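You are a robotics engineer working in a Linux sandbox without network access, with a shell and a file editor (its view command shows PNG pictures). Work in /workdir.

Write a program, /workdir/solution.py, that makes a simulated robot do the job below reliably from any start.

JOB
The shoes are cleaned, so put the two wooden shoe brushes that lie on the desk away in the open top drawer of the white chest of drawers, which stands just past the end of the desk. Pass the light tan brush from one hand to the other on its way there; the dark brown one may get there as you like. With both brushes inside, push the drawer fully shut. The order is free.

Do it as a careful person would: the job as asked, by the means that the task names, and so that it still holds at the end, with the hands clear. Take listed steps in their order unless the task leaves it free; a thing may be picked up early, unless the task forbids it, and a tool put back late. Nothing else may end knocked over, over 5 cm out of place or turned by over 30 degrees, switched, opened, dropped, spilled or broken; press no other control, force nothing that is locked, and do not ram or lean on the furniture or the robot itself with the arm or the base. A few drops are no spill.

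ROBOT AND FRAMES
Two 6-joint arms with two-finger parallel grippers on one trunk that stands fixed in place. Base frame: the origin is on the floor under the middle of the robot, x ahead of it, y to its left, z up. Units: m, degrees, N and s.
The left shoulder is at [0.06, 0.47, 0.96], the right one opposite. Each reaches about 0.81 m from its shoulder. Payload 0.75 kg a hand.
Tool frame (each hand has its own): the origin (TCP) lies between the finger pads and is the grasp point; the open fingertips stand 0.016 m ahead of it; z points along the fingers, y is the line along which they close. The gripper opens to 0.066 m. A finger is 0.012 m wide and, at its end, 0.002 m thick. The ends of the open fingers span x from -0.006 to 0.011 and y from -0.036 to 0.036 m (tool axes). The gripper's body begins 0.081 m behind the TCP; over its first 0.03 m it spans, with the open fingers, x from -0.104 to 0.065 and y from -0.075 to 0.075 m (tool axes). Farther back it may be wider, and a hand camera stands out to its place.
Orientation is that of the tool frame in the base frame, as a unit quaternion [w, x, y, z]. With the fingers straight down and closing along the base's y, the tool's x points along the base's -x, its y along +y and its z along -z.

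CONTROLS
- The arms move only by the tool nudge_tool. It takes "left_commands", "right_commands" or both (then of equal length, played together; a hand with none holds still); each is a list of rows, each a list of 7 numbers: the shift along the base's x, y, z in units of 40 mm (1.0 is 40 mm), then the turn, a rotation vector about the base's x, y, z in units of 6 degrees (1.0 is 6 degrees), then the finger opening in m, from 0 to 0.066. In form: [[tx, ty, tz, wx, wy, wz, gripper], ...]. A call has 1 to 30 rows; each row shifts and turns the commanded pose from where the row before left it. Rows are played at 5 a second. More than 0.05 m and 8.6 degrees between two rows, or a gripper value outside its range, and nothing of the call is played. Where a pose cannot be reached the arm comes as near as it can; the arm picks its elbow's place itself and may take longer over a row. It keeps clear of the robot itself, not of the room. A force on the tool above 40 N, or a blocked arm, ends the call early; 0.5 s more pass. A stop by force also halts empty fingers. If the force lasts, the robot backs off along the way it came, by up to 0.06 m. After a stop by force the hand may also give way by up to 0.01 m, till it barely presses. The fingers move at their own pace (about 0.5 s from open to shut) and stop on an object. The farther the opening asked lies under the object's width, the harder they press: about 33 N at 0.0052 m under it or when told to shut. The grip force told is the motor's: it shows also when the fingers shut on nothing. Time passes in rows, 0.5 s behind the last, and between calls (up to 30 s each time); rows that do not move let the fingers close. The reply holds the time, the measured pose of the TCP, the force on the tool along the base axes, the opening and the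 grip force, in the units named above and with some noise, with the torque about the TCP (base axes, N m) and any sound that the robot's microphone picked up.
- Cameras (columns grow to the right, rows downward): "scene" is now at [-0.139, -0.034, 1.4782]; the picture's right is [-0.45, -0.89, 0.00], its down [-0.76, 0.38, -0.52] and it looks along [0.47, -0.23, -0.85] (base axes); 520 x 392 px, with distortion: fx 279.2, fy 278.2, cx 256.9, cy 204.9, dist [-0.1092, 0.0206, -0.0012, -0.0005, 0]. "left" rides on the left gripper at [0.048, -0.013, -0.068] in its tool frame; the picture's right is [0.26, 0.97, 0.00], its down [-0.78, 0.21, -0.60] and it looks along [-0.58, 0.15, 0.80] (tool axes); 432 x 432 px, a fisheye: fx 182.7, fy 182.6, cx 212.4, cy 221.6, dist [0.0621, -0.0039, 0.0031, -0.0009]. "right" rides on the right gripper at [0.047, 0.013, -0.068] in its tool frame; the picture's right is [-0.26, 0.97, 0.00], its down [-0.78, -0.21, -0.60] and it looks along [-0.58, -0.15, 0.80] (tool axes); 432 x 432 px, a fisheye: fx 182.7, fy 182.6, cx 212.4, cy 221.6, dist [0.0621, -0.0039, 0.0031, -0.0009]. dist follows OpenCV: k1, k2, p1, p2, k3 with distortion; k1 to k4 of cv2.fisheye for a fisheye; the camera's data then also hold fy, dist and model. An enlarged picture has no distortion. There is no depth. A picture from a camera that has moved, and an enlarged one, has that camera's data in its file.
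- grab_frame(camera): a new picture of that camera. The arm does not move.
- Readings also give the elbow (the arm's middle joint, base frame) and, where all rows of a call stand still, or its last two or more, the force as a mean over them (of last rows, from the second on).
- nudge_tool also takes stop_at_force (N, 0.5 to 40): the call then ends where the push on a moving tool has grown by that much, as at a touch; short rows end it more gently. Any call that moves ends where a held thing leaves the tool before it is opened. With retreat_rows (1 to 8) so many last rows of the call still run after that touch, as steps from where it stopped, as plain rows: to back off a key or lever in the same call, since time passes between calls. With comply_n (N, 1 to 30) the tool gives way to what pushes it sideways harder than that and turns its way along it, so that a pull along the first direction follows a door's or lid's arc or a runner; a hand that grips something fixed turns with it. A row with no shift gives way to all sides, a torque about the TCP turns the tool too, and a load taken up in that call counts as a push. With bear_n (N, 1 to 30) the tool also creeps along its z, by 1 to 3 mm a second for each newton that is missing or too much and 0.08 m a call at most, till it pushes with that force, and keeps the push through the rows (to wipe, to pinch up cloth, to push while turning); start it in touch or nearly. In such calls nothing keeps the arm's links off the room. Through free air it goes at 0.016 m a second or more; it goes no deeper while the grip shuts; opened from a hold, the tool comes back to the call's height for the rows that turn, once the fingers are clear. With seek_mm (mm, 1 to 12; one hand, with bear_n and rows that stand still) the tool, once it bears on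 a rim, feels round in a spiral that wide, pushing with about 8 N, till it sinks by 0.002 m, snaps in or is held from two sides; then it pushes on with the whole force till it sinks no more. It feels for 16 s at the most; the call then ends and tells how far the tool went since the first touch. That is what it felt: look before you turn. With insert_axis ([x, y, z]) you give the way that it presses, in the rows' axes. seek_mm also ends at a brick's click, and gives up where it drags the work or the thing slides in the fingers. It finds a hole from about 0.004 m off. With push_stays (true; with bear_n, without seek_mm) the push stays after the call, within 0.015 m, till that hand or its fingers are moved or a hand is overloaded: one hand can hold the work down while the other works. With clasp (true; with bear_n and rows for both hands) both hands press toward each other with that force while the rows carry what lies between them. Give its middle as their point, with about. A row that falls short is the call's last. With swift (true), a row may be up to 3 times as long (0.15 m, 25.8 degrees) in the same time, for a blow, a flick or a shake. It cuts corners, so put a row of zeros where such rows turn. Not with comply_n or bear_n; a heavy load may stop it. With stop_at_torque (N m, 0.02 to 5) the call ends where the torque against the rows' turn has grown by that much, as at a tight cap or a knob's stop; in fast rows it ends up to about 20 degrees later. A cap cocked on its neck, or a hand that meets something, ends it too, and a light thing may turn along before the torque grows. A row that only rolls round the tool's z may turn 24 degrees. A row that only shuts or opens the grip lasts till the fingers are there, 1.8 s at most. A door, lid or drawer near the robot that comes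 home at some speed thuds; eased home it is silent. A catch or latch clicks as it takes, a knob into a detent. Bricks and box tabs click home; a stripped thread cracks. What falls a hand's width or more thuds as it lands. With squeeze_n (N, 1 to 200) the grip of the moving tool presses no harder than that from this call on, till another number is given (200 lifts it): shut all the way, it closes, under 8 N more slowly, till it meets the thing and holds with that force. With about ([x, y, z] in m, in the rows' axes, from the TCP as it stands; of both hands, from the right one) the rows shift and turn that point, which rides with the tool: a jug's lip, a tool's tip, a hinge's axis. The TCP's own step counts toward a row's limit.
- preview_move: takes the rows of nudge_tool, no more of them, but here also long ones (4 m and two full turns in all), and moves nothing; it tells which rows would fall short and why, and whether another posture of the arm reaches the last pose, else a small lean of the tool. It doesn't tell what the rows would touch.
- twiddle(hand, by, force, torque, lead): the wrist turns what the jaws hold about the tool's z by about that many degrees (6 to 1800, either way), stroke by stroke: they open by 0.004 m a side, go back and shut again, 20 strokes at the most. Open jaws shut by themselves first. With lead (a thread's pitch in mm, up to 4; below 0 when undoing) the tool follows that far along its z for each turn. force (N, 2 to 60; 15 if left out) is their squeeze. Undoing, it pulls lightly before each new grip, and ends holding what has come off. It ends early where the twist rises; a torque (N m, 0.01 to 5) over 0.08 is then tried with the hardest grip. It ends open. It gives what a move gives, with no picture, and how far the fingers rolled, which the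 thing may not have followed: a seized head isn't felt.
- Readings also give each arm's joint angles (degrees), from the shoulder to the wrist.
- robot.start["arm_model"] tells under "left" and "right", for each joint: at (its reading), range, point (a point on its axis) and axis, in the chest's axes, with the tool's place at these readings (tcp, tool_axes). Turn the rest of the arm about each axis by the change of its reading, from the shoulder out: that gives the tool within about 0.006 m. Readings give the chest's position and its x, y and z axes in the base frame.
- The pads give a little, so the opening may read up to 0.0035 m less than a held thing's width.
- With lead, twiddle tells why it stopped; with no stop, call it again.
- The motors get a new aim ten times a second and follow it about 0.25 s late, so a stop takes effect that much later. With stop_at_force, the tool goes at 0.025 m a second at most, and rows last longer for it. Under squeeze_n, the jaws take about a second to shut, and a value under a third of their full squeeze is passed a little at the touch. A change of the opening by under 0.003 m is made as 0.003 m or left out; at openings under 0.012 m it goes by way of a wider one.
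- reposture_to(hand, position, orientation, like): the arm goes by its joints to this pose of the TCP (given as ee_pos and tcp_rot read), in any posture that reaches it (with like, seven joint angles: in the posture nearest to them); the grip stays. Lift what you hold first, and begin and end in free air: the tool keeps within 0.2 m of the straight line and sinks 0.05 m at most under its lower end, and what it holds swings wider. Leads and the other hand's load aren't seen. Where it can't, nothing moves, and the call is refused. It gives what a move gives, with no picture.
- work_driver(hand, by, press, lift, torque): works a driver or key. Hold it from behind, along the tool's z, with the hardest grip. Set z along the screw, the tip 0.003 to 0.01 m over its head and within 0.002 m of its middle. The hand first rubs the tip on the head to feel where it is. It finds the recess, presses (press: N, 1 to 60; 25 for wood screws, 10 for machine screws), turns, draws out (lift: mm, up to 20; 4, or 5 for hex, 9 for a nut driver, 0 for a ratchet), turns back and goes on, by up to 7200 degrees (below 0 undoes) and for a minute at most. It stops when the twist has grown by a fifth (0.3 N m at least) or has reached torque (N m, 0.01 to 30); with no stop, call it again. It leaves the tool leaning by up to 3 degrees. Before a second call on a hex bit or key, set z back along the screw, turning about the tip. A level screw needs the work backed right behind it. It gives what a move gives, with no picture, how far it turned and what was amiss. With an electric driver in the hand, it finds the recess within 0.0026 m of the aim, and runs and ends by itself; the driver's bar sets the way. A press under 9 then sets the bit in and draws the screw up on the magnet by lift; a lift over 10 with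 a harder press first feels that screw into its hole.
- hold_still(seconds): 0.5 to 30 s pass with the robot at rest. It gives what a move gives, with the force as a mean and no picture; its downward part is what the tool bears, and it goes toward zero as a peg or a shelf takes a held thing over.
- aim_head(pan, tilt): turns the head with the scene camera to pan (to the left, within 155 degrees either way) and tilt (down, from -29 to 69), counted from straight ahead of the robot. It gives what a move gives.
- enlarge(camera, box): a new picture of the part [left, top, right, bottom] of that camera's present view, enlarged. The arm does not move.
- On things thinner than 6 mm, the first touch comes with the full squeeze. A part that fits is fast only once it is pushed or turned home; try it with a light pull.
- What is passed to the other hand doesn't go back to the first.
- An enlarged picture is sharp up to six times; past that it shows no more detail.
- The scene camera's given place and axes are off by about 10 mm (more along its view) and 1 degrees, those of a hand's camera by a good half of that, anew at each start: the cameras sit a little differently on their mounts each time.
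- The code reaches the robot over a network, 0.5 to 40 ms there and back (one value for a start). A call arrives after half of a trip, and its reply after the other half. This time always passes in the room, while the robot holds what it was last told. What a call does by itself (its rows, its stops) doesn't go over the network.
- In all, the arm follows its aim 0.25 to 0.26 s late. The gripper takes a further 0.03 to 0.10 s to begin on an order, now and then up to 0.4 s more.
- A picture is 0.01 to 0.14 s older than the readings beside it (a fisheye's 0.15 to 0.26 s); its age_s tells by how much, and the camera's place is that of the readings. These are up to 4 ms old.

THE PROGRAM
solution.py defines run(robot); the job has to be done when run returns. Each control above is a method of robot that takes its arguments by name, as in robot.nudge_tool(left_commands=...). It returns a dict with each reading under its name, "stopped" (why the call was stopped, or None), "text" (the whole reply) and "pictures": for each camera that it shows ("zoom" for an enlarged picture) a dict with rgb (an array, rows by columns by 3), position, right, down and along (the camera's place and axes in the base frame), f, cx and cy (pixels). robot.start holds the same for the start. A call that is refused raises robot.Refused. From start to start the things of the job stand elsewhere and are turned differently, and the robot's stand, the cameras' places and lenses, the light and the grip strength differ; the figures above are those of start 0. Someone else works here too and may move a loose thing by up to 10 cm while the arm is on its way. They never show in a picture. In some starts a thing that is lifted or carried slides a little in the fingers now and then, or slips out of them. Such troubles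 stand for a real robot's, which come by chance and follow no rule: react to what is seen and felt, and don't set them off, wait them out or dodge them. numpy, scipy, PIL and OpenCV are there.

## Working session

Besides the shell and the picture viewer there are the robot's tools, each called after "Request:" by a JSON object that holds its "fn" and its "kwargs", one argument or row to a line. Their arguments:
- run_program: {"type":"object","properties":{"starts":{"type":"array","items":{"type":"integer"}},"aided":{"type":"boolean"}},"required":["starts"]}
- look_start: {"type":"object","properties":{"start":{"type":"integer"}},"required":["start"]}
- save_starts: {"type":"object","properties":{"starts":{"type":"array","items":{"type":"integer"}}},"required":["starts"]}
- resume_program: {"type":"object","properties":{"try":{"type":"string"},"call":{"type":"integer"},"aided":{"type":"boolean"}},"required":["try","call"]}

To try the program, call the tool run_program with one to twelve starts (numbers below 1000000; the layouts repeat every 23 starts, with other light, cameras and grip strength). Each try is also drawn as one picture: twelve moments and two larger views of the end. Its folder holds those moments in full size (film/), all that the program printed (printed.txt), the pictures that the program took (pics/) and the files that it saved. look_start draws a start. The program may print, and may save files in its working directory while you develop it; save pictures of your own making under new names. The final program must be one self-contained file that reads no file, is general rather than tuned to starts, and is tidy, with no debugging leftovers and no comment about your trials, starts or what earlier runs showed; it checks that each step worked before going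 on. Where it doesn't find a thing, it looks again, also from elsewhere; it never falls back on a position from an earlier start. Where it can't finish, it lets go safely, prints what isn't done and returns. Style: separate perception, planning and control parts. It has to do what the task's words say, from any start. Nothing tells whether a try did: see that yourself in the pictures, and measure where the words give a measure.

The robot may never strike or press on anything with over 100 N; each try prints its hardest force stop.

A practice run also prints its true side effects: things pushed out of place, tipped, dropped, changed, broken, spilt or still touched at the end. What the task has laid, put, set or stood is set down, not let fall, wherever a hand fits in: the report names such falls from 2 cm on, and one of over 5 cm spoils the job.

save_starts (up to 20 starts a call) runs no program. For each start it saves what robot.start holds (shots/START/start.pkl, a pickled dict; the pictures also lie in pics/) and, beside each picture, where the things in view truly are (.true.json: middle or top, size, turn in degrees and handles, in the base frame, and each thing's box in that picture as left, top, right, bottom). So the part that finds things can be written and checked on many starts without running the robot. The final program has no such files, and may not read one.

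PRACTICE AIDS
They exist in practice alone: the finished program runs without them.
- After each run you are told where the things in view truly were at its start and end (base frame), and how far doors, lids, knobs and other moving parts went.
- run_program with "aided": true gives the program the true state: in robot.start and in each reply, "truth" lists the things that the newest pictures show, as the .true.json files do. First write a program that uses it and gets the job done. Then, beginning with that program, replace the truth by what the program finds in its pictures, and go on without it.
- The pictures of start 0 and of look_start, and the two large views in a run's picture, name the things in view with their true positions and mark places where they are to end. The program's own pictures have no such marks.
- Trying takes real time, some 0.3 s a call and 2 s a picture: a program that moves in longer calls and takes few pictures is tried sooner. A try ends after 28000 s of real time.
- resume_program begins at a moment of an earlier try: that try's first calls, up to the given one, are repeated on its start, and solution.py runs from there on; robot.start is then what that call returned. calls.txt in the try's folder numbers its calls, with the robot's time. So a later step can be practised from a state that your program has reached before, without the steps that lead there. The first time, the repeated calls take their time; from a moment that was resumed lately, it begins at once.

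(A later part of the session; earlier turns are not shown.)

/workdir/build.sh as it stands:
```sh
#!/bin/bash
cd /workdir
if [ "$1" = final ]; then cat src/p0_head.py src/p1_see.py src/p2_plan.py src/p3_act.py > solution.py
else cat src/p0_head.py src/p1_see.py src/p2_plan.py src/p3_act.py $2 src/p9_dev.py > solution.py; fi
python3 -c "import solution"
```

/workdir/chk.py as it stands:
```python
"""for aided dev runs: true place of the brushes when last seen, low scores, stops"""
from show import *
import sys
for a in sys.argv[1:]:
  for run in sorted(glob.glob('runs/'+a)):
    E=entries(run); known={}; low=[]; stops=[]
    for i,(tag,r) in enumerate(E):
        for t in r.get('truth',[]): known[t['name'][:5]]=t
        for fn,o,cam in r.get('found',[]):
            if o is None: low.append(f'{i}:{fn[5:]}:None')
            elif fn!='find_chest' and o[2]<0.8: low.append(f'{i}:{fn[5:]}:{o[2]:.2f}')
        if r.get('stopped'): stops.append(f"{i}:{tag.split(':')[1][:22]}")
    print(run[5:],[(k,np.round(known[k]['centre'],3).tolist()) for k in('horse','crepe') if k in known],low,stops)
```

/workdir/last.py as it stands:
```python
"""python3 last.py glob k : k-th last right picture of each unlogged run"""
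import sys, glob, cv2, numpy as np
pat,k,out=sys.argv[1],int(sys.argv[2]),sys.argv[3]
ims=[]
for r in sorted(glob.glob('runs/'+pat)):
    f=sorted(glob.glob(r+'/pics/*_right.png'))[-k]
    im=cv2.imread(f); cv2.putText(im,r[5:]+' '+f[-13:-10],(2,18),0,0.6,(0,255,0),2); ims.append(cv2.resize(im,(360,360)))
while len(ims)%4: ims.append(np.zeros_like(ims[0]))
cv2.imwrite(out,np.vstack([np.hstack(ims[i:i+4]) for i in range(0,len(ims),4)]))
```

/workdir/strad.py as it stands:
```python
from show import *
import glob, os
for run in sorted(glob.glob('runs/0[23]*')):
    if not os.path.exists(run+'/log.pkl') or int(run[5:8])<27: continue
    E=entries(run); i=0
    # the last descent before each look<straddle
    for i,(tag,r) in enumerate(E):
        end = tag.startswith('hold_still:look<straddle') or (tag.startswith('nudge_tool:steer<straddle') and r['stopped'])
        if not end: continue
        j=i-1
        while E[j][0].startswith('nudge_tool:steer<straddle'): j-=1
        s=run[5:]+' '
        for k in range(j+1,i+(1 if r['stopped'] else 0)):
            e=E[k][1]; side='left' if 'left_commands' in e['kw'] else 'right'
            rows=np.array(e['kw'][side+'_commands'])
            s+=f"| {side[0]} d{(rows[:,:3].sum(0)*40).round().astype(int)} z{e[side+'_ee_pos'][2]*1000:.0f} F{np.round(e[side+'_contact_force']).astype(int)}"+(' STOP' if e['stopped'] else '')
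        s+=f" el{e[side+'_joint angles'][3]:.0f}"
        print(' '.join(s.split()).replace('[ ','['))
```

```bash
cd /workdir && python3 strad.py | grep ^031; python3 chk.py '031*'; ./build.sh final && awk 'length>120' solution.py | wc -l && cp solution.py dev/final_v3.py && cat src/p1_see.py
```

```text
031_start150 | r d[7 -3 -38] z776 F[-23 0 10]| r d[1 -3 3] z776 F[2 0 4] el52
031_start150 | r d[6 0 -39] z766 F[-13 -1 8]| r d[0 1 3] z766 F[-6 -2 6]| r d[0 2 3] z767 F[4 -2 3] el86
031_start150 | l d[0 7 -37] z760 F[-21 0 8]| l d[4 0 3] z762 F[-22 2 6] el68
031_start162 | r d[0 5 -37] z772 F[-21 -7 8]| r d[2 2 3] z772 F[-26 -9 6]| r d[0 0 3] z772 F[-5 -3 1] el46
031_start162 | l d[1 -2 -35] z765 F[-17 -9 7]| l d[5 2 1] z765 F[-19 -10 6] el62
031_start173 | r d[7 -2 -40] z777 F[-12 0 6]| r d[-2 -2 -6] z777 F[2 0 12] el47
031_start173 | r d[0 2 -34] z773 F[1 0 5]| r d[0 0 -4] z770 F[6 0 4] el53
031_start173 | l d[-1 7 -38] z761 F[-12 -1 6]| l d[3 2 1] z760 F[-21 1 6]| l d[1 0 3] z762 F[-16 1 6] el69
031_start180 | r d[-2 -2 -35] z789 F[4 1 5]| r d[-5 -3 -15] z775 F[5 1 4] el61
031_start180 | l d[6 5 -40] z797 F[-29 -7 5]| l d[-2 1 -17] z781 F[-29 -7 6] el46
031_start180 | l d[3 0 -38] z770 F[-16 0 6]| l d[4 1 2] z770 F[-20 -1 6] el74
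031_start200 | r d[1 1 -38] z774 F[5 0 4]| r d[-3 0 -4] z770 F[4 0 4] el68
031_start200 | l d[1 2 -39] z775 F[-17 1 5] el58
031_start300 | r d[0 2 -38] z772 F[-6 -2 6]| r d[0 2 -3] z772 F[-21 -6 11]| r d[0 2 3] z772 F[-30 -11 10] el46
031_start300 | l d[2 -4 -33] z770 F[-9 -5 6]| l d[1 1 -4] z767 F[-16 -7 6] el64
031_start150 [('horse', [0.315, -0.967, 0.709]), ('crepe', [0.15, -0.959, 0.708])] ['70:near:0.74', '76:held:0.72', '79:held:0.75', '111:held:0.78'] ['159:feel_towards<shut_draw', '160:feel_towards<shut_draw']
031_start162 [('horse', [0.314, -0.959, 0.709]), ('crepe', [0.106, -0.954, 0.708])] ['48:held:0.80', '119:chest:None'] ['125:feel_towards<shut_draw', '126:feel_towards<shut_draw']
031_start173 [('horse', [0.239, -0.972, 0.709]), ('crepe', [0.052, -0.959, 0.708])] ['71:held:None', '74:held:None', '107:held:0.65'] ['77:feel_towards<lay_down<', '78:feel_towards<lay_down<', '148:feel_towards<shut_draw', '149:feel_towards<shut_draw']
031_start180 [('horse', [0.326, -1.01, 0.709]), ('crepe', [0.156, -1.011, 0.708])] ['41:near:0.60', '45:held:0.70', '48:held:0.76', '148:chest:None'] ['153:feel_towards<shut_draw', '154:feel_towards<shut_draw']
031_start200 [('horse', [0.264, -0.965, 0.709]), ('crepe', [0.102, -0.96, 0.708])] [] ['115:feel_towards<shut_draw', '116:feel_towards<shut_draw']
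031_start300 [('horse', [0.312, -0.972, 0.709]), ('crepe', [0.106, -0.959, 0.708])] ['120:chest:None'] ['126:feel_towards<shut_draw', '127:feel_towards<shut_draw']
0

# =============================================================================
# Perception
# =============================================================================
DESK_Z = 0.75

# block is the wood's thickness, pale tells that the bristles have the wood's colour, and roll
# tells how the brush lies (0: on its bristles).
Brush = namedtuple("Brush", "name length width height block hue hue_range roll pale")
DARK = Brush("dark brown brush", 0.120, 0.040, 0.036, 0.014, 0.30, (0.19, 0.40), 0, False)
TAN = Brush("light tan brush", 0.110, 0.034, 0.033, 0.014, 0.53, (0.40, 0.85), 0, True)
FLOOR_HUE = 0.13


class View:
    """One picture with its camera model."""

    def __init__(self, picture):
        self.rgb = picture["rgb"]
        axes = np.column_stack([picture["right"], picture["down"], picture["along"]])
        self.pose = Pose(np.array(picture["position"], float), Rotation.from_matrix(axes).as_matrix())
        self.f = np.array([picture["f"], picture.get("fy", picture["f"])], float)
        self.centre = np.array([picture["cx"], picture["cy"]], float)
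        self.fisheye = picture.get("model") == "fisheye"
        self.dist = np.array(picture.get("dist", np.zeros(5)), float)
        self.colours = self._white_balanced()
        self.grey = self.colours.mean(axis=2)
        self.robot_parts = self._robot_parts()

    def _white_balanced(self):
        image = self.rgb.astype(np.float32)
        pixels = image[::3, ::3].reshape(-1, 3)
        high, low = pixels.max(axis=1), pixels.min(axis=1)
        white = pixels[(low > 100) & (high < 250) & (high - low < 0.25 * high)]
        if len(white) > 50:
            image /= np.median(white / white.mean(axis=1, keepdims=True), axis=0)
        return image

    def _robot_parts(self):
        """A mask of the stout black shapes that reach in from the picture's border."""
        red, _, blue = cv2.split(cv2.GaussianBlur(self.colours, (0, 0), 1))
        black = ((red < 95) & (red - blue < 22)).astype(np.uint8)
        _, labels = cv2.connectedComponents(cv2.morphologyEx(black, cv2.MORPH_OPEN, np.ones((7, 7), np.uint8)))
        border = np.concatenate([labels[0], labels[-1], labels[:, 0], labels[:, -1]])
        stout = np.isin(labels, border[border > 0]).astype(np.uint8)
        return (black & cv2.dilate(stout, np.ones((21, 21), np.uint8))).astype(np.float32)

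    def _bent(self, angle):
        return angle * np.polyval([*self.dist[3::-1], 1.0], angle**2)

    def pixels_of(self, local):
        """Pixels of points given in the camera's own frame."""
        xy, depth = local[..., :2], local[..., 2:]
        if self.fisheye:
            radius = np.linalg.norm(xy, axis=-1, keepdims=True) + 1e-12
            return xy / radius * self._bent(np.arctan2(radius, depth)) * self.f + self.centre
        xy = xy / np.maximum(depth, 1e-6)
        r2 = np.minimum((xy**2).sum(axis=-1, keepdims=True), 2.5)
        return xy * (1 + self.dist[0] * r2 + self.dist[1] * r2**2) * self.f + self.centre

    def project(self, points):
        return self.pixels_of((np.asarray(points) - self.pose.p) @ self.pose.R)

    def rays(self, pixels):
        seen = (np.asarray(pixels, float) - self.centre) / self.f
        bent = np.linalg.norm(seen, axis=-1, keepdims=True) + 1e-12
        true = bent.copy()
        for _ in range(10):
            if self.fisheye:
                true *= bent / self._bent(true)
            else:
                true = bent / (1 + self.dist[0] * true**2 + self.dist[1] * true**4)
        angle = true if self.fisheye else np.arctan(true)
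        return np.concatenate([seen / bent * np.sin(angle), np.cos(angle)], axis=-1) @ self.pose.R.T

    def on_level(self, pixels, z):
        """Where the pixels' rays meet the height z (far off for rays that don't)."""
        rays = self.rays(pixels)
        return self.pose.p + rays * (z - self.pose.p[2]) / np.minimum(rays[..., 2:], -0.02)

    def shows(self, pixels, margin=2):
        size = np.array(self.grey.shape[::-1])
        inside = ((pixels >= margin) & (pixels < size - 1 - margin)).all(axis=-1)
        if self.fisheye:
            inside &= np.linalg.norm(pixels - self.centre, axis=-1) < 208 - margin
        return inside

    def is_hidden(self, pixels):
        return sample(self.robot_parts, pixels) > 0.3


def sample(image, pixels):
    return map_coordinates(image, [pixels[..., 1], pixels[..., 0]], order=1, mode="nearest")


def mean_of(values):
    return values.sum() / max(len(values), 1)


def dots_along(segments, spacing):
    """Points on line segments, with each point's direction and segment number."""
    points, directions, numbers = [], [], []
    for number, (a, b) in enumerate(segments):
        a, b = np.array(a, float), np.array(b, float)
        count = max(3, int(np.linalg.norm(b - a) / spacing))
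        points += [a + (b - a) * (k + 0.5) / count for k in range(count)]
        directions += [unit(b - a)] * count
        numbers += [number] * count
    return np.array(points), np.array(directions), np.array(numbers)


def edge_normals(project, points, directions):
    """Pixels of edge points, and unit normals that point to the edges' left in the picture."""
    pixels = project(points)
    tangent = unit(project(points + directions * 1e-4) - pixels + 1e-12)
    return pixels, np.stack([tangent[..., 1], -tangent[..., 0]], axis=-1)


def strongest_steps(image, pixels, normals, reach):
    """Along each normal, the pixel where the image rises most steeply, and by how much."""
    offsets = np.arange(-reach, reach + 0.01, 0.25)
    probes = pixels[:, None] + normals[:, None] * offsets[:, None]
    rise = sample(image, probes + normals[:, None]) - sample(image, probes - normals[:, None])
    return pixels + normals * offsets[rise.argmax(axis=1), None], rise.max(axis=1)


# ---- the hand cameras' true places ------------------------------------------

def finger_outline():
    """Edges of the open fingers in the tool frame, each with the finger on its right."""
    edges = np.array([[(0.0124, 0.0430, -0.0045), (0.0083, 0.0358, 0.0140)],
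                      [(0.0072, 0.0330, 0.0160), (-0.0011, 0.0330, 0.0160)],
                      [(-0.0031, 0.0333, 0.0120), (-0.0176, 0.0369, -0.0310)]])
    return dots_along([*(edges * [1, -1, 1]), *edges[:, ::-1]], 0.0025)[:2]


def mount_error(view, mount, brightest):
    """How far a hand camera sits from its given mount (tool frame), judged by the fingers.

    brightest is the pixelwise maximum of pictures taken with open fingers.
    """
    points, directions = finger_outline()

    def project(p):
        return view.pixels_of((p - mount.p) @ mount.R)

    _, normals = edge_normals(project, points, directions)
    bright = cv2.GaussianBlur(np.clip((brightest - 70) / 60, 0, 1), (0, 0), 1.5)
    shifts = np.array(list(itertools.product(np.arange(-0.0175, 0.018, 0.0025), repeat=3)))
    pixels = project(points - shifts[:, None])
    contrast = sample(bright, pixels + 3 * normals) - sample(bright, pixels - 3 * normals)
    shift = shifts[contrast.mean(axis=1).argmax()]
    for reach in (5, 3):
        pixels, normals = edge_normals(project, points - shift, directions)
        found, rise = strongest_steps(brightest, pixels, normals, reach)
        clear = rise > 20
        shift = least_squares(
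            lambda s: np.append(((project(points - s) - found) * normals).sum(axis=1) * clear, s / 0.005),
            shift, loss="soft_l1", f_scale=0.7, x_scale=0.001).x
    return shift


# ---- brushes ----------------------------------------------------------------
# A brush's frame lies in its middle, with x along it and z up from what it lay on.

class Sighting(namedtuple("Sighting", "brush pose score")):
    """A brush with its pose and how well that explains the picture (1 at best)."""

    @property
    def heading(self):
        return heading_of(self.pose.R[:, 0])

    def facing(self, direction):
        """The same brush, described with its x axis towards direction."""
        if self.pose.R[:, 0] @ direction >= 0:
            return self
        return Sighting(self.brush._replace(roll=-self.brush.roll),
                        Pose(self.pose.p, self.pose.R @ turn(UP * 180)), self.score)

    def swung(self, angle):
        """A brush given in the tool frame, after it has swung nose down between the fingers."""
        return self._replace(pose=Pose(np.zeros(3), turn(Y * angle)) @ self.pose)


def brush_boxes(brush):
    """Middle and half size of the wooden block and of the bristles of an upright brush."""
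    block = np.array([brush.length, brush.width, brush.block]) / 2
    bristles = np.array([brush.length - 0.008, brush.width - 0.006, brush.height - brush.block]) / 2
    return (UP * bristles[2], block), (-UP * block[2], bristles)


def brush_shape(brush):
    """Points round the rounded wooden block, and round the whole brush."""
    radius = 0.006
    (back, block), (belly, bristles) = brush_boxes(brush)
    signs = np.array(list(itertools.product((-1, 1), repeat=3)))
    ball = unit([d for d in itertools.product((0, 0.5, 1), repeat=3) if max(d) == 1]) * radius
    wood = back + (signs[:, None] * (block - radius + ball)).reshape(-1, 3)
    whole = np.vstack([wood, belly + signs * bristles])
    return wood @ turn(X * -brush.roll), whole @ turn(X * -brush.roll)


def outside_by(rays, points):
    """The angle by which each ray passes outside the outline of points (negative: inside)."""
    points = unit(points)
    middle = unit(points.mean(axis=0))
    right = unit(np.cross(middle, np.eye(3)[np.abs(middle).argmin()]))
    flat = points @ np.column_stack([right, np.cross(middle, right)])
    flat = (1000 * flat / np.maximum(points @ middle, 0.02)[:, None]).astype(np.float32)
    corners = points[cv2.convexHull(flat, returnPoints=False)[:, 0]]
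    normals = unit(np.cross(corners, np.roll(corners, 1, axis=0)) + 1e-15)
    return (rays @ normals.T).max(axis=1)


class Patch:
    """A patch of wood colour in a view, with the rays through its rim."""

    def __init__(self, view, mask):
        self.view, self.mask = view, mask
        self.pixels = np.argwhere(mask)[:, ::-1].astype(float)
        contours = [c[:, 0] for c in cv2.findContours(mask, cv2.RETR_EXTERNAL, cv2.CHAIN_APPROX_NONE)[0]]
        tangent = np.vstack([np.roll(c, -3, axis=0) - np.roll(c, 3, axis=0) for c in contours])
        every = max(1, len(tangent) // 150)
        outward = unit(np.column_stack([-tangent[:, 1], tangent[:, 0]])[::every] + 1e-9)
        rim = np.vstack(contours)[::every] + 1.2 * outward
        self.rim = view.rays(rim)
        within, beyond = rim - 3 * outward, rim + 4 * outward
        step = sum(np.abs(sample(plane, beyond) - sample(plane, within)) for plane in cv2.split(view.colours))
        self.rim_is_edge = view.shows(beyond) & ~view.is_hidden(beyond) & (step > 36)

    def agreement(self, brush, pose):
        """How well the picture shows wood and bristles where the brush has them, and no wood round it."""
        view, upright = self.view, Pose(pose.p, pose.R @ turn(X * brush.roll))
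        whole = pose.apply(brush_shape(brush)[1])
        outline = np.clip(view.project(whole), 0, view.grey.shape[::-1])
        columns, rows = np.linspace(outline.min(axis=0) - 6, outline.max(axis=0) + 6, 36).T
        pixels = np.array(list(itertools.product(columns, rows)))
        eye, rays = upright.inverse().apply(view.pose.p), view.rays(pixels)
        depths = []
        for middle, half in brush_boxes(brush):
            walls = middle + np.outer((-1, 1), half - 0.002)
            near, far = np.sort((walls - eye)[:, None] / (rays @ upright.R + 1e-9), axis=0)
            enter, leave = near.max(axis=1), far.min(axis=1)
            depths.append(np.where((enter < leave) & (leave > 0), enter, np.inf))
        lit = np.percentile(view.colours[..., 0][self.mask > 0], 70)
        dim = sample(view.colours[..., 0], pixels) < 0.62 * lit
        wood = sample(self.mask.astype(np.float32), pixels) > 0.5
        as_block = np.where(dim, np.where(wood, 0.85, 0.5), wood)
        as_bristles = np.where(dim, 0.9, np.where(wood, 0.75 if brush.pale or brush.roll else 0.2, 0.1))
        covered = np.isfinite(np.minimum(*depths)) & view.shows(pixels)
        beside = np.abs(outside_by(rays, whole - view.pose.p) * view.f[0] - 4) < 2.5
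        return mean_of(np.where(depths[0] <= depths[1], as_block, as_bristles)[covered]) * mean_of(~wood[beside])


def with_glare(view, part):
    """The mask part together with the bright pixels within its outline, where varnish glares."""
    contour = np.vstack(cv2.findContours(part.astype(np.uint8), cv2.RETR_EXTERNAL, cv2.CHAIN_APPROX_NONE)[0])
    hull = cv2.fillConvexPoly(np.zeros(part.shape, np.uint8), cv2.convexHull(contour), 1)
    rows, columns = np.nonzero(hull & ~part & (view.grey > np.median(view.grey[part])))
    rays = view.rays(np.column_stack([columns, rows]))
    glare = np.zeros_like(hull)
    glare[rows, columns] = outside_by(rays, view.rays(contour[:, 0])) < 0
    return part | cv2.morphologyEx(glare, cv2.MORPH_OPEN, np.ones((3, 3), np.uint8))


def without_tails(part, doubtful):
    """The mask part without the doubtful pixels that hang on to its main body by a thin neck."""
    size = 2 * int(np.sqrt(part.sum()) / 9) + 1
    disc = cv2.getStructuringElement(cv2.MORPH_ELLIPSE, (size, size))
    count, labels, stats, _ = cv2.connectedComponentsWithStats(cv2.erode(part.astype(np.uint8), disc))
    if count < 2:
        return part
    body = (labels == 1 + stats[1:, cv2.CC_STAT_AREA].argmax()).astype(np.uint8)
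    kept = part & (cv2.dilate(body, disc) | cv2.erode((~doubtful).astype(np.uint8), None))
    return (body | cv2.morphologyEx(kept, cv2.MORPH_OPEN, None)) > 0


def wood_patches(view, brush, slack=0.0):
    """Patches of the brush's colour, the largest first; slack widens the range of hues."""
    def tint(blur):
        red, green, blue = cv2.split(cv2.GaussianBlur(view.colours, (0, 0), blur))
        return red - blue, (green - blue) / np.maximum(red - blue, 1), (red - blue) / np.maximum(red, 1)

    chroma, hue, saturation = tint(0.9)
    wood = chroma * np.clip((hue - FLOOR_HUE) / (brush.hue - FLOOR_HUE), 0, 1)
    nearby = cv2.dilate(cv2.blur(wood, (3, 3)), np.ones((7, 7), np.uint8))
    mask = (wood > np.maximum(0.45 * nearby, 12)) & (saturation > 0.16) & (hue < 0.95)
    mask &= tint(1.5)[1] > FLOOR_HUE + 0.38 * (brush.hue - FLOOR_HUE)
    mask = cv2.morphologyEx(mask.astype(np.uint8), cv2.MORPH_OPEN, np.ones((3, 3), np.uint8))
    _, labels, stats, _ = cv2.connectedComponentsWithStats(mask, connectivity=4)
    low, high = brush.hue_range
    patches = []
    for label in 1 + np.argsort(-stats[1:, cv2.CC_STAT_AREA])[:20]:
        part = labels == label
        if (part.sum() >= 40 and low - slack < np.percentile(hue[part], 60) < high + slack
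                and np.percentile(saturation[part], 75) > 0.3):
            patches.append(Patch(view, with_glare(view, without_tails(part, hue < brush.hue - 0.11))))
    return patches


def fit_brush(patch, brush, guess, axes, shift_spread, turn_spread, pivot=None):
    """The pose near guess whose outline matches the patch.

    The spreads tell how far the pose may differ from guess, along axes and about them at pivot.
    """
    view = patch.view
    block, whole = brush_shape(brush)
    pivot = guess.p if pivot is None else pivot
    spread = np.concatenate([shift_spread, turn_spread])
    scale = np.minimum(spread, [0.01] * 3 + [10] * 3)

    def pose_at(x):
        shift, swing = axes @ (x * scale)[:3], turn(axes @ (x * scale)[3:])
        return Pose(pivot + shift + swing @ (guess.p - pivot), swing @ guess.R)

    def misses(x):
        pose = pose_at(x).shifted(-view.pose.p)
        off_block, off_whole = (outside_by(patch.rim, pose.apply(part)) * view.f[0] for part in (block, whole))
        on_bristles = np.maximum(np.minimum(off_block, -off_whole) if brush.pale or brush.roll else 0.2 * off_block, 0)
        within = np.minimum(off_block, 0) * np.where(patch.rim_is_edge, 1.0, 0.12)
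        return np.maximum(off_whole, 0) + 0.15 * on_bristles + within

    def residuals(x, tolerance, heeded):
        miss = misses(x)[heeded] / tolerance
        return np.append(np.sign(miss) * np.sqrt(np.log1p(miss**2) * 40 / len(heeded)), x * scale / spread)

    def settled(tolerances, farthest):
        x = np.zeros(6)
        for tolerance in tolerances:
            heeded = misses(x) < farthest
            x = least_squares(residuals, x, args=(tolerance, heeded), max_nfev=25, ftol=1e-3, xtol=1e-3).x
        miss = np.where(patch.rim_is_edge, np.abs(misses(x)), misses(x))
        matched = mean_of(np.where(miss < 3, 1, np.where(miss < 12, 0, 0.6)))
        strain = np.sum((x * scale / spread)**2)
        return Sighting(brush, pose_at(x), matched * patch.agreement(brush, pose_at(x)) - strain / 300)

    # The second fit leaves out far rim, which may belong to brown things in the background.
    bold = settled((8.0, 1.5), np.inf)
    return bold if bold.score > 0.85 else best_of([bold, settled((1.5, 1.5), 6)], -np.inf)


def find_lying(view, brush, level, plausible, tumbled):
    """The brush lying at the height level, at a plausible place, or None.

    A brush that has tumbled may also lie on its side or back.
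    """
    sightings = []
    for patch in wood_patches(view, brush):
        spots = view.on_level(patch.pixels[::3], level + 0.75 * brush.height)
        _, sizes, axes = np.linalg.svd(spots - spots.mean(axis=0), full_matrices=False)
        middle = np.percentile(spots @ axes.T, (2, 98), axis=0).mean(axis=0) @ axes
        in_size = 0.35 < sizes[0] * np.sqrt(12 / len(spots)) / brush.length < 2.2
        in_view = unit(view.pose.p - middle)[2] > 0.25 and view.shows(view.project(middle), 12)
        if not (in_size and in_view and plausible(middle)):
            continue
        guess = Pose(middle, turn(UP * heading_of(axes[0]))).at_height(level + brush.height / 2)
        for roll in (0, 90, -90, 180) if tumbled else (0,):
            lying = brush._replace(roll=roll)
            centred = guess.shifted(-guess.R @ brush_shape(lying)[0].mean(axis=0) * FLAT)
            seen = fit_brush(patch, lying, centred, np.eye(3), (1, 1, 0.01), (3, 3, 360))
            sightings.append(seen._replace(score=seen.score - (0.01 if roll else 0)))
    return best_of(sightings, 0.5)


def patch_near(view, brush, pose, angle):
    """The largest patch within an angle of the expected brush, with all others on it, or None."""
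    whole = pose.apply(brush_shape(brush)[1]) - view.pose.p
    masks = []
    for patch in wood_patches(view, brush, slack=0.06):
        if np.median(outside_by(patch.rim, whole)) < (0 if masks else np.radians(angle)):
            masks.append(patch.mask)
    return Patch(view, np.max(masks, axis=0)) if masks else None


def find_near(view, expected, shift_spread, turn_spread):
    """The brush close to an expected sighting, or None."""
    patch = patch_near(view, expected.brush, expected.pose, 20)
    if patch is None:
        return None
    seen = fit_brush(patch, expected.brush, expected.pose, np.eye(3), [shift_spread] * 3, [turn_spread] * 3)
    return best_of([seen], 0.4)


def find_held(view, tool, held, shift_spread, turn_spread):
    """The brush between the fingers of a tool, or None; it may have slid or swung there."""
    patch = patch_near(view, held.brush, tool @ held.pose, 35)
    if patch is None:
        return None
    sightings = []
    for swing in (0, 30, -30, 60, -60, 90, -90):
        guess = tool @ held.swung(swing).pose
        seen = fit_brush(patch, held.brush, guess, tool.R, shift_spread, (turn_spread, 15, turn_spread), tool.p)
        change = abs(turn_vector((tool.R @ held.pose.R).T @ seen.pose.R)[1])
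        sightings.append(seen._replace(score=seen.score - min(change / 300, 0.1)))
        if sightings[0].score > 0.8:
            break
    return best_of(sightings, 0.55)


def best_of(sightings, least_score):
    return max((s for s in sightings if s.score > least_score), key=lambda s: s.score, default=None)


# ---- the chest of drawers ---------------------------------------------------
# Its frame lies on the floor under the middle of the shut drawer's face, and y
# is the way the drawer opens.
FRONT_HALF, FRONT_THICK, FRONT_LOW, FRONT_TOP = 0.389, 0.018, 0.666, 0.820
BOX_HALF, BOX_WALL, BOX_FLOOR, BOX_TOP = 0.3435, 0.013, 0.692, 0.795
TOP_HALF, TOP_EDGE, TOP_LOW, TOP_Z = 0.404, 0.010, 0.828, 0.846

Chest = namedtuple("Chest", "pose opening quality")


def chest_edges(eye, opening):
    """Edges of the carcass and of the drawer (as if shut), each with its bright face on its left."""
    def top_face(x0, x1, y0, y1, z):
        corners = [(x0, y0, z), (x1, y0, z), (x1, y1, z), (x0, y1, z)]
        return list(zip(corners, corners[1:] + corners[:1]))

    carcass = top_face(-TOP_HALF, TOP_HALF, -0.15, TOP_EDGE, TOP_Z)[1:]
    if eye[1] > TOP_EDGE:
        carcass[1] = ((TOP_HALF, TOP_EDGE, TOP_LOW), (-TOP_HALF, TOP_EDGE, TOP_LOW))
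    drawer = top_face(-FRONT_HALF, FRONT_HALF, -FRONT_THICK, 0, FRONT_TOP)
    if eye[1] > opening:
        corners = [(FRONT_HALF, 0, FRONT_TOP), (FRONT_HALF, 0, FRONT_LOW),
                   (-FRONT_HALF, 0, FRONT_LOW), (-FRONT_HALF, 0, FRONT_TOP)]
        drawer[2:3] = zip(corners, corners[1:])
    for x in (BOX_HALF, -BOX_HALF - BOX_WALL):
        drawer += top_face(x, x + BOX_WALL, 0.02 - opening, -0.045, BOX_TOP)[1::2]
    return carcass, drawer


def evenly_seen(view, pose, segments):
    """Points of the segments that lie a few pixels apart in the view, with their directions."""
    points, directions, _ = dots_along(segments, 0.002)
    pixels = view.project(pose.apply(points))
    walked = np.cumsum(np.minimum(np.linalg.norm(np.diff(pixels, axis=0, prepend=pixels[:1]), axis=1), 5))
    keep = (np.diff(walked // 5, prepend=-1) > 0) & view.shows(pixels, -40)
    return points[keep], directions[keep]


def edge_scores(view, image, pose, edges, shifts):
    """How well the edges match the image when they are moved by each of the shifts."""
    points, directions = pose.apply(edges[0]), edges[1] @ pose.R.T
    _, normals = edge_normals(view.project, points, directions)
    pixels = view.project(points + shifts[..., None, :] @ pose.R.T)
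    rise = sample(image, pixels + 2 * normals) - sample(image, pixels - 2 * normals)
    weights = np.where(np.abs(edges[1][:, 0]) > 0.5, 1.0, 2.0)
    return (np.tanh(rise / 0.06) * view.shows(pixels)) @ weights


def search_chest(view, guess, reach, step):
    """The best match of the chest's edges on a grid; reach is for x, y and the opening."""
    image = cv2.GaussianBlur(np.log(view.grey + 60), (0, 0), 1.5)
    carcass, drawer = chest_edges(guess.pose.inverse().apply(view.pose.p), guess.opening)
    pulled = guess.pose @ Pose(Y * guess.opening, np.eye(3))
    carcass, drawer = evenly_seen(view, guess.pose, carcass), evenly_seen(view, pulled, drawer)
    xs, ys = (np.arange(-round(r / step), round(r / step) + 1) * step for r in reach[:2])
    shifts = xs[:, None, None] * X + ys[None, :, None] * Y
    pulls = ys[None, :] - ys[:, None]
    allowed = (np.abs(pulls) <= reach[2]) & (guess.opening + pulls > -step)
    pivot = view.pose.p if view.fisheye else pulled.p
    best = None
    for yaw in range(-8, 9, 2):
        swing = Pose(pivot - turn(UP * yaw) @ pivot, turn(UP * yaw))
        scores = (edge_scores(view, image, swing @ guess.pose, carcass, shifts)[:, :, None]
                  + edge_scores(view, image, swing @ pulled, drawer, shifts)[:, None, :])
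        i, j, k = np.unravel_index(np.where(allowed, scores, -np.inf).argmax(), scores.shape)
        if best is None or scores[i, j, k] > best.quality:
            best = Chest(swing @ guess.pose @ Pose(shifts[i, j], np.eye(3)),
                         guess.opening + pulls[j, k], scores[i, j, k])
    return best


def fit_chest(view, guess, reach):
    """Refine a chest that is already within a few pixels; quality is the share of edges found."""
    image = cv2.GaussianBlur(np.log(view.grey + 60), (0, 0), 0.8)
    carcass, drawer = chest_edges(guess.pose.inverse().apply(view.pose.p), guess.opening)
    carcass = evenly_seen(view, guess.pose, carcass)
    drawer = evenly_seen(view, guess.pose @ Pose(Y * guess.opening, np.eye(3)), drawer)
    points, directions = (np.vstack(pair) for pair in zip(carcass, drawer))
    slides = (np.arange(len(points)) >= len(carcass[0]))[:, None] * Y
    tilt = 3.0 if view.fisheye else 1.0
    spread = np.array([min(reach[0], 0.02), 0.02, 0.003, tilt, tilt, 4.0, min(reach[2], 0.01)])

    def chest_at(x):
        shift, swing, pull = np.split(x * spread, [3, 6])
        moved = Pose(view.pose.p + shift - turn(swing) @ view.pose.p, turn(swing))
        return Chest(moved @ guess.pose, guess.opening + pull[0], 0)

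    def project(p, x):
        chest = chest_at(x)
        return view.project(chest.pose.apply(p + slides * chest.opening))

    x = np.zeros(7)
    for span in (6, 4, 2.5, 2.5):
        pixels, normals = edge_normals(lambda p: project(p, x), points, directions)
        found, rise = strongest_steps(image, pixels, normals, span)
        open_to_view = view.shows(pixels, 6) & ~view.is_hidden(pixels + 2 * normals)
        weight = open_to_view * np.clip((rise - 0.01) / 0.03, 0, 1) * ~view.is_hidden(found - 3 * normals)

        def misses(x):
            return ((project(points, x) - found) * normals).sum(axis=1)

        def residuals(x):
            miss = misses(x) / (0.4 * span)
            return np.append(0.7 * weight * np.sign(miss) * np.sqrt(np.log1p(miss**2)), x)

        x = least_squares(residuals, x, max_nfev=10).x
    matched = open_to_view & (rise > 0.015) & (np.abs(misses(x)) < 1.5)
    return chest_at(x)._replace(quality=matched.sum() / max(open_to_view.sum(), 60))


def find_chest(view, guess, reach, least_quality):
    """The chest within reach (x, y, opening) of a guess, or None."""
    chest = fit_chest(view, search_chest(view, guess, reach, 0.004 if view.fisheye else 0.008), reach)
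    return chest if chest.quality >= least_quality else None
```

Request:
{"fn": "run_program", "kwargs": {
  "starts": [414,415,421,423,424,425,427,430,431,432,435,436]
}}

```text
start 414: the program ran to its end; ended at 201 s after 127 calls; force stops 0; side effects: none; picture: runs/032_start414/film.png
truly, at the start (base frame, m): horsehair buffing brush middle [0.626, -0.36, 0.768], turned -144.0 degrees; top chest drawer inside top [0.06, -0.851, 0.692], turned 180.0 degrees; crepe suede brush middle [0.53, 0.473, 0.766], turned 102.0 degrees; top chest drawer middle [0.06, -0.791, 0.723], slid to 0.2 (shut 0.0, open 0.343); lint roller middle [0.618, 0.183, 0.776], turned 0.0 degrees
truly, at the end (base frame, m): crepe suede brush middle [0.106, -0.964, 0.708], turned -178.0 degrees; top chest drawer middle [0.06, -0.991, 0.723], slid to -0.0 (shut 0.0, open 0.343)
truly, parts that move: top chest drawer slides from 0 (shut) to 343 (open) mm: 200 at the start, -0 to 233.1 on the way, -0 at the end; desk lamp switch slides from 0 (shut) to 2 (open) mm: -0 at the start, -0 to -0 on the way, -0 at the end; second chest drawer slides from 0 (shut) to 343 (open) mm: 0 at the start, 0 to 0 on the way, 0 at the end; lint roller drum turns from 0 (shut) to 360 (open) degrees: 0 at the start, 0 to 0 on the way, 0 at the end; third chest drawer slides from 0 (shut) to 343 (open) mm: 0 at the start, 0 to 0 on the way, 0 at the end
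Both brushes are in the drawer and it is shut.

start 415: the program ran to its end; ended at 220 s after 154 calls; force stops 0; side effects: none; picture: runs/032_start415/film.png
truly, at the start (base frame, m): horsehair buffing brush middle [0.691, -0.339, 0.768], turned 134.0 degrees; top chest drawer inside top [0.11, -0.851, 0.692], turned 180.0 degrees; crepe suede brush middle [0.587, 0.586, 0.766], turned -68.0 degrees; top chest drawer middle [0.11, -0.791, 0.723], slid to 0.2 (shut 0.0, open 0.343)
truly, at the end (base frame, m): crepe suede brush middle [0.105, -0.958, 0.708], turned -1.0 degrees; top chest drawer middle [0.11, -0.991, 0.723], slid to -0.0 (shut 0.0, open 0.343)
truly, parts that move: top chest drawer slides from 0 (shut) to 343 (open) mm: 200 at the start, -0 to 221.7 on the way, -0 at the end; desk lamp switch slides from 0 (shut) to 2 (open) mm: -0 at the start, -0 to -0 on the way, -0 at the end; lint roller drum turns from 0 (shut) to 360 (open) degrees: 0 at the start, 0 to 0 on the way, 0 at the end; second chest drawer slides from 0 (shut) to 343 (open) mm: 0 at the start, 0 to 0 on the way, 0 at the end; third chest drawer slides from 0 (shut) to 343 (open) mm: 0 at the start, 0 to 0 on the way, 0 at the end
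Both brushes are in the drawer and it is shut.

start 421: the program ran to its end; ended at 195 s after 127 calls; force stops 0; side effects: none; picture: runs/032_start421/film.png
truly, at the start (base frame, m): horsehair buffing brush middle [0.563, -0.373, 0.768], turned 9.0 degrees; top chest drawer inside top [0.06, -0.851, 0.692], turned 180.0 degrees; crepe suede brush middle [0.547, 0.433, 0.766], turned 94.0 degrees; top chest drawer middle [0.06, -0.791, 0.723], slid to 0.2 (shut 0.0, open 0.343); lint roller middle [0.618, 0.183, 0.776], turned 0.0 degrees
truly, at the end (base frame, m): crepe suede brush middle [0.11, -0.959, 0.708], turned -180.0 degrees; top chest drawer middle [0.06, -0.991, 0.723], slid to -0.0 (shut 0.0, open 0.343)
truly, parts that move: top chest drawer slides from 0 (shut) to 343 (open) mm: 200 at the start, -0 to 231.1 on the way, -0 at the end; desk lamp switch slides from 0 (shut) to 2 (open) mm: -0 at the start, -0 to -0 on the way, -0 at the end; lint roller drum turns from 0 (shut) to 360 (open) degrees: 0 at the start, 0 to 0 on the way, 0 at the end; second chest drawer slides from 0 (shut) to 343 (open) mm: 0 at the start, 0 to 0 on the way, 0 at the end
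Both brushes are in the drawer and it is shut.

start 423: the program ran to its end; ended at 190 s after 128 calls; force stops 0; side effects: none; picture: runs/032_start423/film.png
truly, at the start (base frame, m): horsehair buffing brush middle [0.561, -0.355, 0.768], turned 74.0 degrees; top chest drawer inside top [0.06, -0.851, 0.692], turned 180.0 degrees; crepe suede brush middle [0.669, 0.561, 0.766], turned -179.0 degrees; top chest drawer middle [0.06, -0.791, 0.723], slid to 0.2 (shut 0.0, open 0.343); lint roller middle [0.618, 0.183, 0.776], turned 0.0 degrees
truly, at the end (base frame, m): crepe suede brush middle [0.108, -0.957, 0.708], turned -179.0 degrees; top chest drawer middle [0.06, -0.991, 0.723], slid to -0.0 (shut 0.0, open 0.343)
truly, parts that move: top chest drawer slides from 0 (shut) to 343 (open) mm: 200 at the start, -0 to 230.8 on the way, -0 at the end; desk lamp switch slides from 0 (shut) to 2 (open) mm: -0 at the start, -0 to -0 on the way, -0 at the end; lint roller drum turns from 0 (shut) to 360 (open) degrees: 0 at the start, 0 to 0 on the way, 0 at the end; second chest drawer slides from 0 (shut) to 343 (open) mm: 0 at the start, 0 to 0 on the way, 0 at the end
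Both brushes are in the drawer and it is shut.

start 424: the program ran to its end; ended at 185 s after 125 calls; force stops 0; side effects: none; picture: runs/032_start424/film.png
truly, at the start (base frame, m): horsehair buffing brush middle [0.689, -0.329, 0.768], turned 176.0 degrees; top chest drawer inside top [0.16, -0.851, 0.692], turned 180.0 degrees; crepe suede brush middle [0.654, 0.53, 0.766], turned -102.0 degrees; top chest drawer middle [0.16, -0.791, 0.723], slid to 0.2 (shut 0.0, open 0.343)
truly, at the end (base frame, m): crepe suede brush middle [0.2, -0.961, 0.708], turned 179.0 degrees; top chest drawer middle [0.16, -0.991, 0.723], slid to -0.0 (shut 0.0, open 0.343)
truly, parts that move: top chest drawer slides from 0 (shut) to 343 (open) mm: 200 at the start, -0 to 232.9 on the way, -0 at the end; desk lamp switch slides from 0 (shut) to 2 (open) mm: -0 at the start, -0 to -0 on the way, -0 at the end; lint roller drum turns from 0 (shut) to 360 (open) degrees: 0 at the start, 0 to 0 on the way, 0 at the end; second chest drawer slides from 0 (shut) to 343 (open) mm: 0 at the start, 0 to 0 on the way, 0 at the end
Both brushes are in the drawer and it is shut.

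start 425: the program ran to its end; ended at 197 s after 134 calls; force stops 0; side effects: none; picture: runs/032_start425/film.png
truly, at the start (base frame, m): horsehair buffing brush middle [0.69, -0.332, 0.768], turned 169.0 degrees; top chest drawer inside top [0.06, -0.851, 0.692], turned 180.0 degrees; crepe suede brush middle [0.602, 0.586, 0.766], turned 2.0 degrees; top chest drawer middle [0.06, -0.791, 0.723], slid to 0.2 (shut 0.0, open 0.343); lint roller middle [0.618, 0.183, 0.776], turned 0.0 degrees
truly, at the end (base frame, m): crepe suede brush middle [0.101, -0.956, 0.708], turned -3.0 degrees; top chest drawer middle [0.06, -0.991, 0.723], slid to -0.0 (shut 0.0, open 0.343)
truly, parts that move: top chest drawer slides from 0 (shut) to 343 (open) mm: 200 at the start, -0 to 231 on the way, -0 at the end; desk lamp switch slides from 0 (shut) to 2 (open) mm: -0 at the start, -0 to -0 on the way, -0 at the end; lint roller drum turns from 0 (shut) to 360 (open) degrees: 0 at the start, 0 to 0 on the way, 0 at the end; second chest drawer slides from 0 (shut) to 343 (open) mm: 0 at the start, 0 to 0 on the way, 0 at the end
Both brushes are in the drawer and it is shut.

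start 427: the program ran to its end; ended at 192 s after 129 calls; force stops 0; side effects: none; picture: runs/032_start427/film.png
truly, at the start (base frame, m): horsehair buffing brush middle [0.671, -0.416, 0.768], turned 159.0 degrees; top chest drawer inside top [0.11, -0.901, 0.692], turned 180.0 degrees; crepe suede brush middle [0.592, 0.434, 0.766], turned 1.0 degrees; top chest drawer middle [0.11, -0.841, 0.723], slid to 0.2 (shut 0.0, open 0.343); lint roller middle [0.668, 0.133, 0.776], turned 0.0 degrees
truly, at the end (base frame, m): crepe suede brush middle [0.153, -1.014, 0.708], turned 0.0 degrees; top chest drawer middle [0.11, -1.041, 0.723], slid to -0.0 (shut 0.0, open 0.343)
truly, parts that move: top chest drawer slides from 0 (shut) to 343 (open) mm: 200 at the start, -0 to 230.5 on the way, -0 at the end; desk lamp switch slides from 0 (shut) to 2 (open) mm: -0 at the start, -0 to -0 on the way, -0 at the end; second chest drawer slides from 0 (shut) to 343 (open) mm: 0 at the start, 0 to 0 on the way, 0 at the end; lint roller drum turns from 0 (shut) to 360 (open) degrees: 0 at the start, 0 to 0 on the way, 0 at the end; third chest drawer slides from 0 (shut) to 343 (open) mm: 0 at the start, 0 to 0 on the way, 0 at the end
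Both brushes are in the drawer and it is shut.

start 430: the program ran to its end; ended at 204 s after 131 calls; force stops 0; side effects: none; picture: runs/032_start430/film.png
truly, at the start (base frame, m): horsehair buffing brush middle [0.579, -0.345, 0.768], turned 7.0 degrees; top chest drawer inside top [0.06, -0.851, 0.692], turned 180.0 degrees; top chest drawer middle [0.06, -0.791, 0.723], slid to 0.2 (shut 0.0, open 0.343); lint roller middle [0.618, 0.183, 0.776], turned 0.0 degrees
truly, at the end (base frame, m): crepe suede brush middle [0.103, -0.962, 0.708], turned 178.0 degrees; top chest drawer middle [0.06, -0.991, 0.723], slid to -0.0 (shut 0.0, open 0.343)
truly, parts that move: top chest drawer slides from 0 (shut) to 343 (open) mm: 200 at the start, -0 to 229.4 on the way, -0 at the end; desk lamp switch slides from 0 (shut) to 2 (open) mm: -0 at the start, -0 to -0 on the way, -0 at the end; second chest drawer slides from 0 (shut) to 343 (open) mm: 0 at the start, 0 to 0 on the way, 0 at the end; lint roller drum turns from 0 (shut) to 360 (open) degrees: 0 at the start, 0 to 0 on the way, 0 at the end
Both brushes are in the drawer and it is shut.

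start 431: the program ran to its end; ended at 203 s after 133 calls; force stops 0; side effects: none; picture: runs/032_start431/film.png
truly, at the start (base frame, m): horsehair buffing brush middle [0.614, -0.351, 0.768], turned -70.0 degrees; top chest drawer inside top [0.06, -0.851, 0.692], turned 180.0 degrees; crepe suede brush middle [0.698, 0.391, 0.766], turned -51.0 degrees; top chest drawer middle [0.06, -0.791, 0.723], slid to 0.2 (shut 0.0, open 0.343); lint roller middle [0.618, 0.183, 0.776], turned 0.0 degrees
truly, at the end (base frame, m): crepe suede brush middle [0.103, -0.96, 0.708], turned -1.0 degrees; top chest drawer middle [0.06, -0.991, 0.723], slid to -0.0 (shut 0.0, open 0.343)
truly, parts that move: top chest drawer slides from 0 (shut) to 343 (open) mm: 200 at the start, -0 to 230.4 on the way, -0 at the end; desk lamp switch slides from 0 (shut) to 2 (open) mm: -0 at the start, -0 to -0 on the way, -0 at the end; second chest drawer slides from 0 (shut) to 343 (open) mm: 0 at the start, 0 to 0 on the way, 0 at the end; lint roller drum turns from 0 (shut) to 360 (open) degrees: 0 at the start, 0 to 0 on the way, 0 at the end
Both brushes are in the drawer and it is shut.

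start 432: the program ran to its end; ended at 295 s after 196 calls; force stops 0; side effects: none; picture: runs/032_start432/film.png
truly, at the start (base frame, m): horsehair buffing brush middle [0.613, -0.31, 0.768], turned 46.0 degrees; top chest drawer inside top [0.06, -0.851, 0.692], turned 180.0 degrees; crepe suede brush middle [0.617, 0.418, 0.766], turned 77.0 degrees; top chest drawer middle [0.06, -0.791, 0.723], slid to 0.2 (shut 0.0, open 0.343); lint roller middle [0.618, 0.183, 0.776], turned 0.0 degrees
truly, at the end (base frame, m): crepe suede brush middle [0.106, -0.96, 0.708], turned -179.0 degrees; top chest drawer middle [0.06, -0.991, 0.723], slid to -0.0 (shut 0.0, open 0.343)
truly, parts that move: top chest drawer slides from 0 (shut) to 343 (open) mm: 200 at the start, -0 to 231.5 on the way, -0 at the end; desk lamp switch slides from 0 (shut) to 2 (open) mm: -0 at the start, -0 to -0 on the way, -0 at the end; second chest drawer slides from 0 (shut) to 343 (open) mm: 0 at the start, 0 to 0 on the way, 0 at the end; lint roller drum turns from 0 (shut) to 360 (open) degrees: 0 at the start, 0 to 0 on the way, 0 at the end; third chest drawer slides from 0 (shut) to 343 (open) mm: 0 at the start, 0 to 0 on the way, 0 at the end
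Setback: the light tan brush has slid in the fingers
Setback: the light tan brush has been moved
Both brushes are in the drawer and it is shut.

start 435: the program ran to its end; ended at 206 s after 142 calls; force stops 0; side effects: none; picture: runs/032_start435/film.png
truly, at the start (base frame, m): horsehair buffing brush middle [0.638, -0.352, 0.768], turned 57.0 degrees; top chest drawer inside top [0.06, -0.851, 0.692], turned 180.0 degrees; crepe suede brush middle [0.538, 0.594, 0.766], turned 90.0 degrees; top chest drawer middle [0.06, -0.791, 0.723], slid to 0.2 (shut 0.0, open 0.343); lint roller middle [0.618, 0.183, 0.776], turned 0.0 degrees
truly, at the end (base frame, m): crepe suede brush middle [0.108, -0.954, 0.708], turned 1.0 degrees; top chest drawer middle [0.06, -0.991, 0.723], slid to -0.0 (shut 0.0, open 0.343)
truly, parts that move: top chest drawer slides from 0 (shut) to 343 (open) mm: 200 at the start, -0 to 228.2 on the way, -0 at the end; desk lamp switch slides from 0 (shut) to 2 (open) mm: -0 at the start, -0 to -0 on the way, -0 at the end; lint roller drum turns from 0 (shut) to 360 (open) degrees: 0 at the start, 0 to 0 on the way, 0 at the end; second chest drawer slides from 0 (shut) to 343 (open) mm: 0 at the start, 0 to 0 on the way, 0 at the end
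Both brushes are in the drawer and it is shut.

start 436: the program ran to its end; ended at 507 s after 450 calls; force stops 0; side effects: buffing brush on the floor; picture: runs/032_start436/film.png
truly, at the start (base frame, m): horsehair buffing brush middle [0.702, -0.351, 0.768], turned 11.0 degrees; top chest drawer inside top [0.06, -0.851, 0.692], turned 180.0 degrees; crepe suede brush middle [0.656, 0.504, 0.766], turned -46.0 degrees; top chest drawer middle [0.06, -0.791, 0.723], slid to 0.2 (shut 0.0, open 0.343); lint roller middle [0.618, 0.183, 0.776], turned 0.0 degrees
truly, at the end (base frame, m): horsehair buffing brush middle [0.691, -0.411, 0.018], turned 48.0 degrees; top chest drawer inside top [0.06, -0.822, 0.692], turned 180.0 degrees; crepe suede brush middle [0.268, -0.732, 0.708], turned -1.0 degrees; top chest drawer middle [0.06, -0.761, 0.723], slid to 0.2292 (shut 0.0, open 0.343)
truly, parts that move: top chest drawer slides from 0 (shut) to 343 (open) mm: 200 at the start, 199.9 to 229.2 on the way, 229.2 at the end; desk lamp switch slides from 0 (shut) to 2 (open) mm: -0 at the start, -0 to -0 on the way, -0 at the end; spray bottle trigger turns from 0 (shut) to 20 (open) degrees: -0 at the start, -0 to -0 on the way, -0 at the end; lint roller drum turns from 0 (shut) to 360 (open) degrees: 0 at the start, 0 to 0 on the way, 0 at the end; second chest drawer slides from 0 (shut) to 343 (open) mm: 0 at the start, 0 to 0 on the way, 0 at the end
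Setback: stopped in row 9 (right hand): the held thing left the tool; the commanded pose is now the measured one
Setback: the dark brown brush is not to be seen on the desk
Setback: the dark brown brush is not to be seen on the desk
Setback: the dark brown brush is not to be seen on the desk
Setback: the dark brown brush is not to be seen on the desk
Setback: the dark brown brush is not to be seen on the desk
Setback: the dark brown brush is not to be seen on the desk
Setback: the dark brown brush is not to be seen on the desk
Not done: the dark brown brush is not in the drawer; the drawer is not shut.
```

View /workdir/runs/032_start436/film.png

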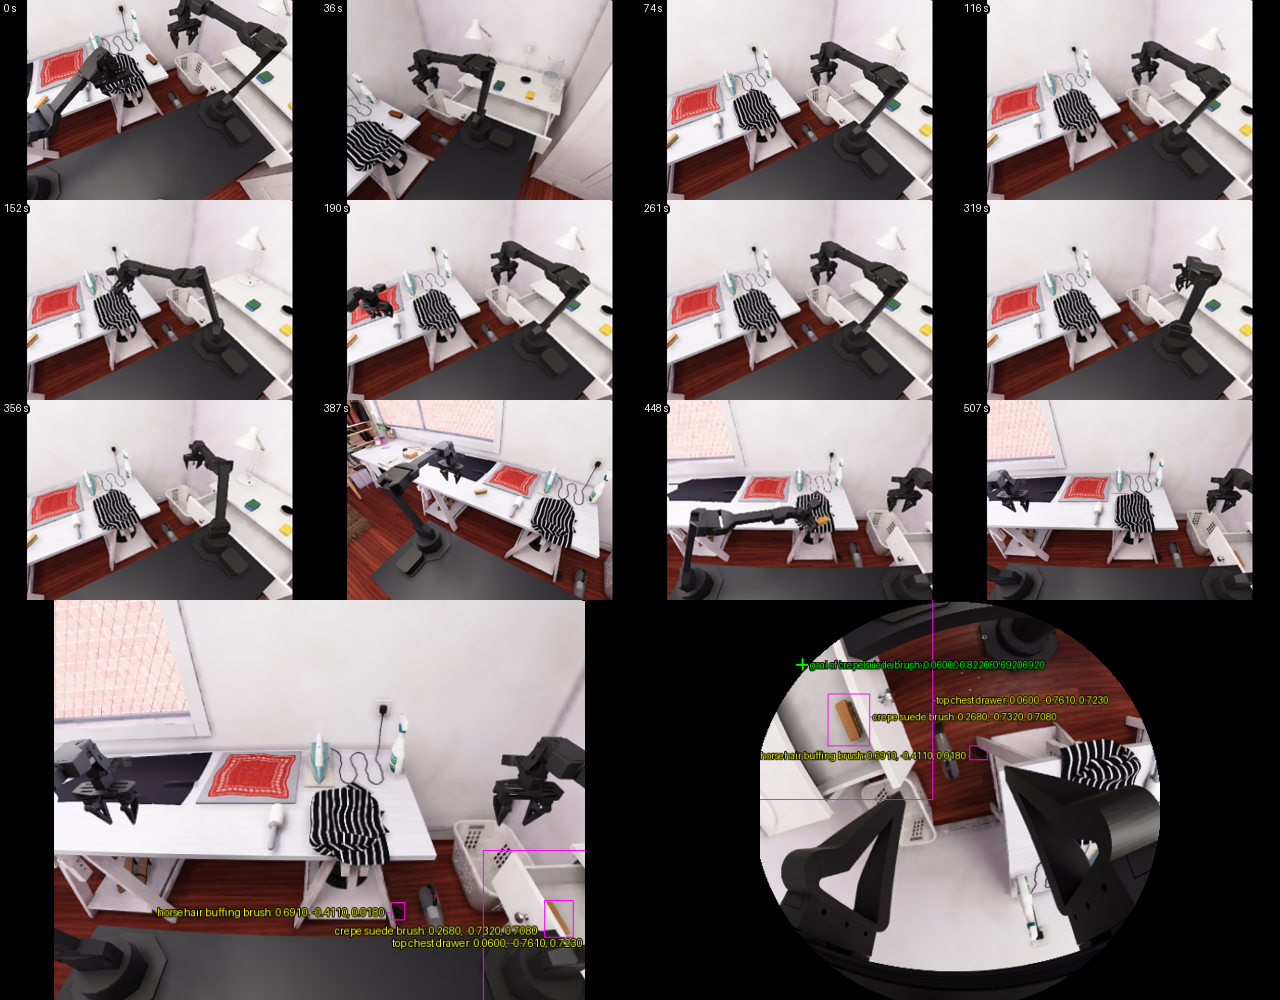

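```bash
cd /workdir && sed -n 26,56p runs/032_start436/calls.txt | tr '\n' ';'; ls runs/032_start436/pics | grep png | head -16 | tr '\n' ' '; python3 last.py '032*' 2 v/b.png
```

```text
26 38.5 s grab_frame;27 41.8 s nudge_tool;28 42.9 s hold_still;29 42.9 s grab_frame;30 45.0 s nudge_tool;31 46.0 s hold_still;32 46.0 s grab_frame;33 47.0 s nudge_tool;34 47.8 s nudge_tool;35 48.8 s hold_still;36 48.8 s grab_frame;37 50.2 s nudge_tool;38 51.3 s hold_still;39 51.3 s grab_frame;40 52.5 s nudge_tool;41 55.5 s nudge_tool;42 57.2 s nudge_tool;43 58.2 s nudge_tool;44 59.3 s nudge_tool;45 60.4 s hold_still;46 60.4 s grab_frame;47 64.0 s nudge_tool;48 65.0 s aim_head;49 66.0 s hold_still;50 66.1 s grab_frame;51 66.6 s enlarge;52 67.1 s enlarge;53 67.2 s enlarge;54 67.2 s enlarge;55 68.6 s aim_head;56 69.7 s hold_still;000_left.png 000_right.png 000_scene.png 008_scene.png 012_right.png 026_right.png 031_scene.png 034_right.png 038_right.png 042_right.png 046_right.png 054_right.png 059_scene.png 060_zoom.png 061_zoom.png 062_zoom.png 
```

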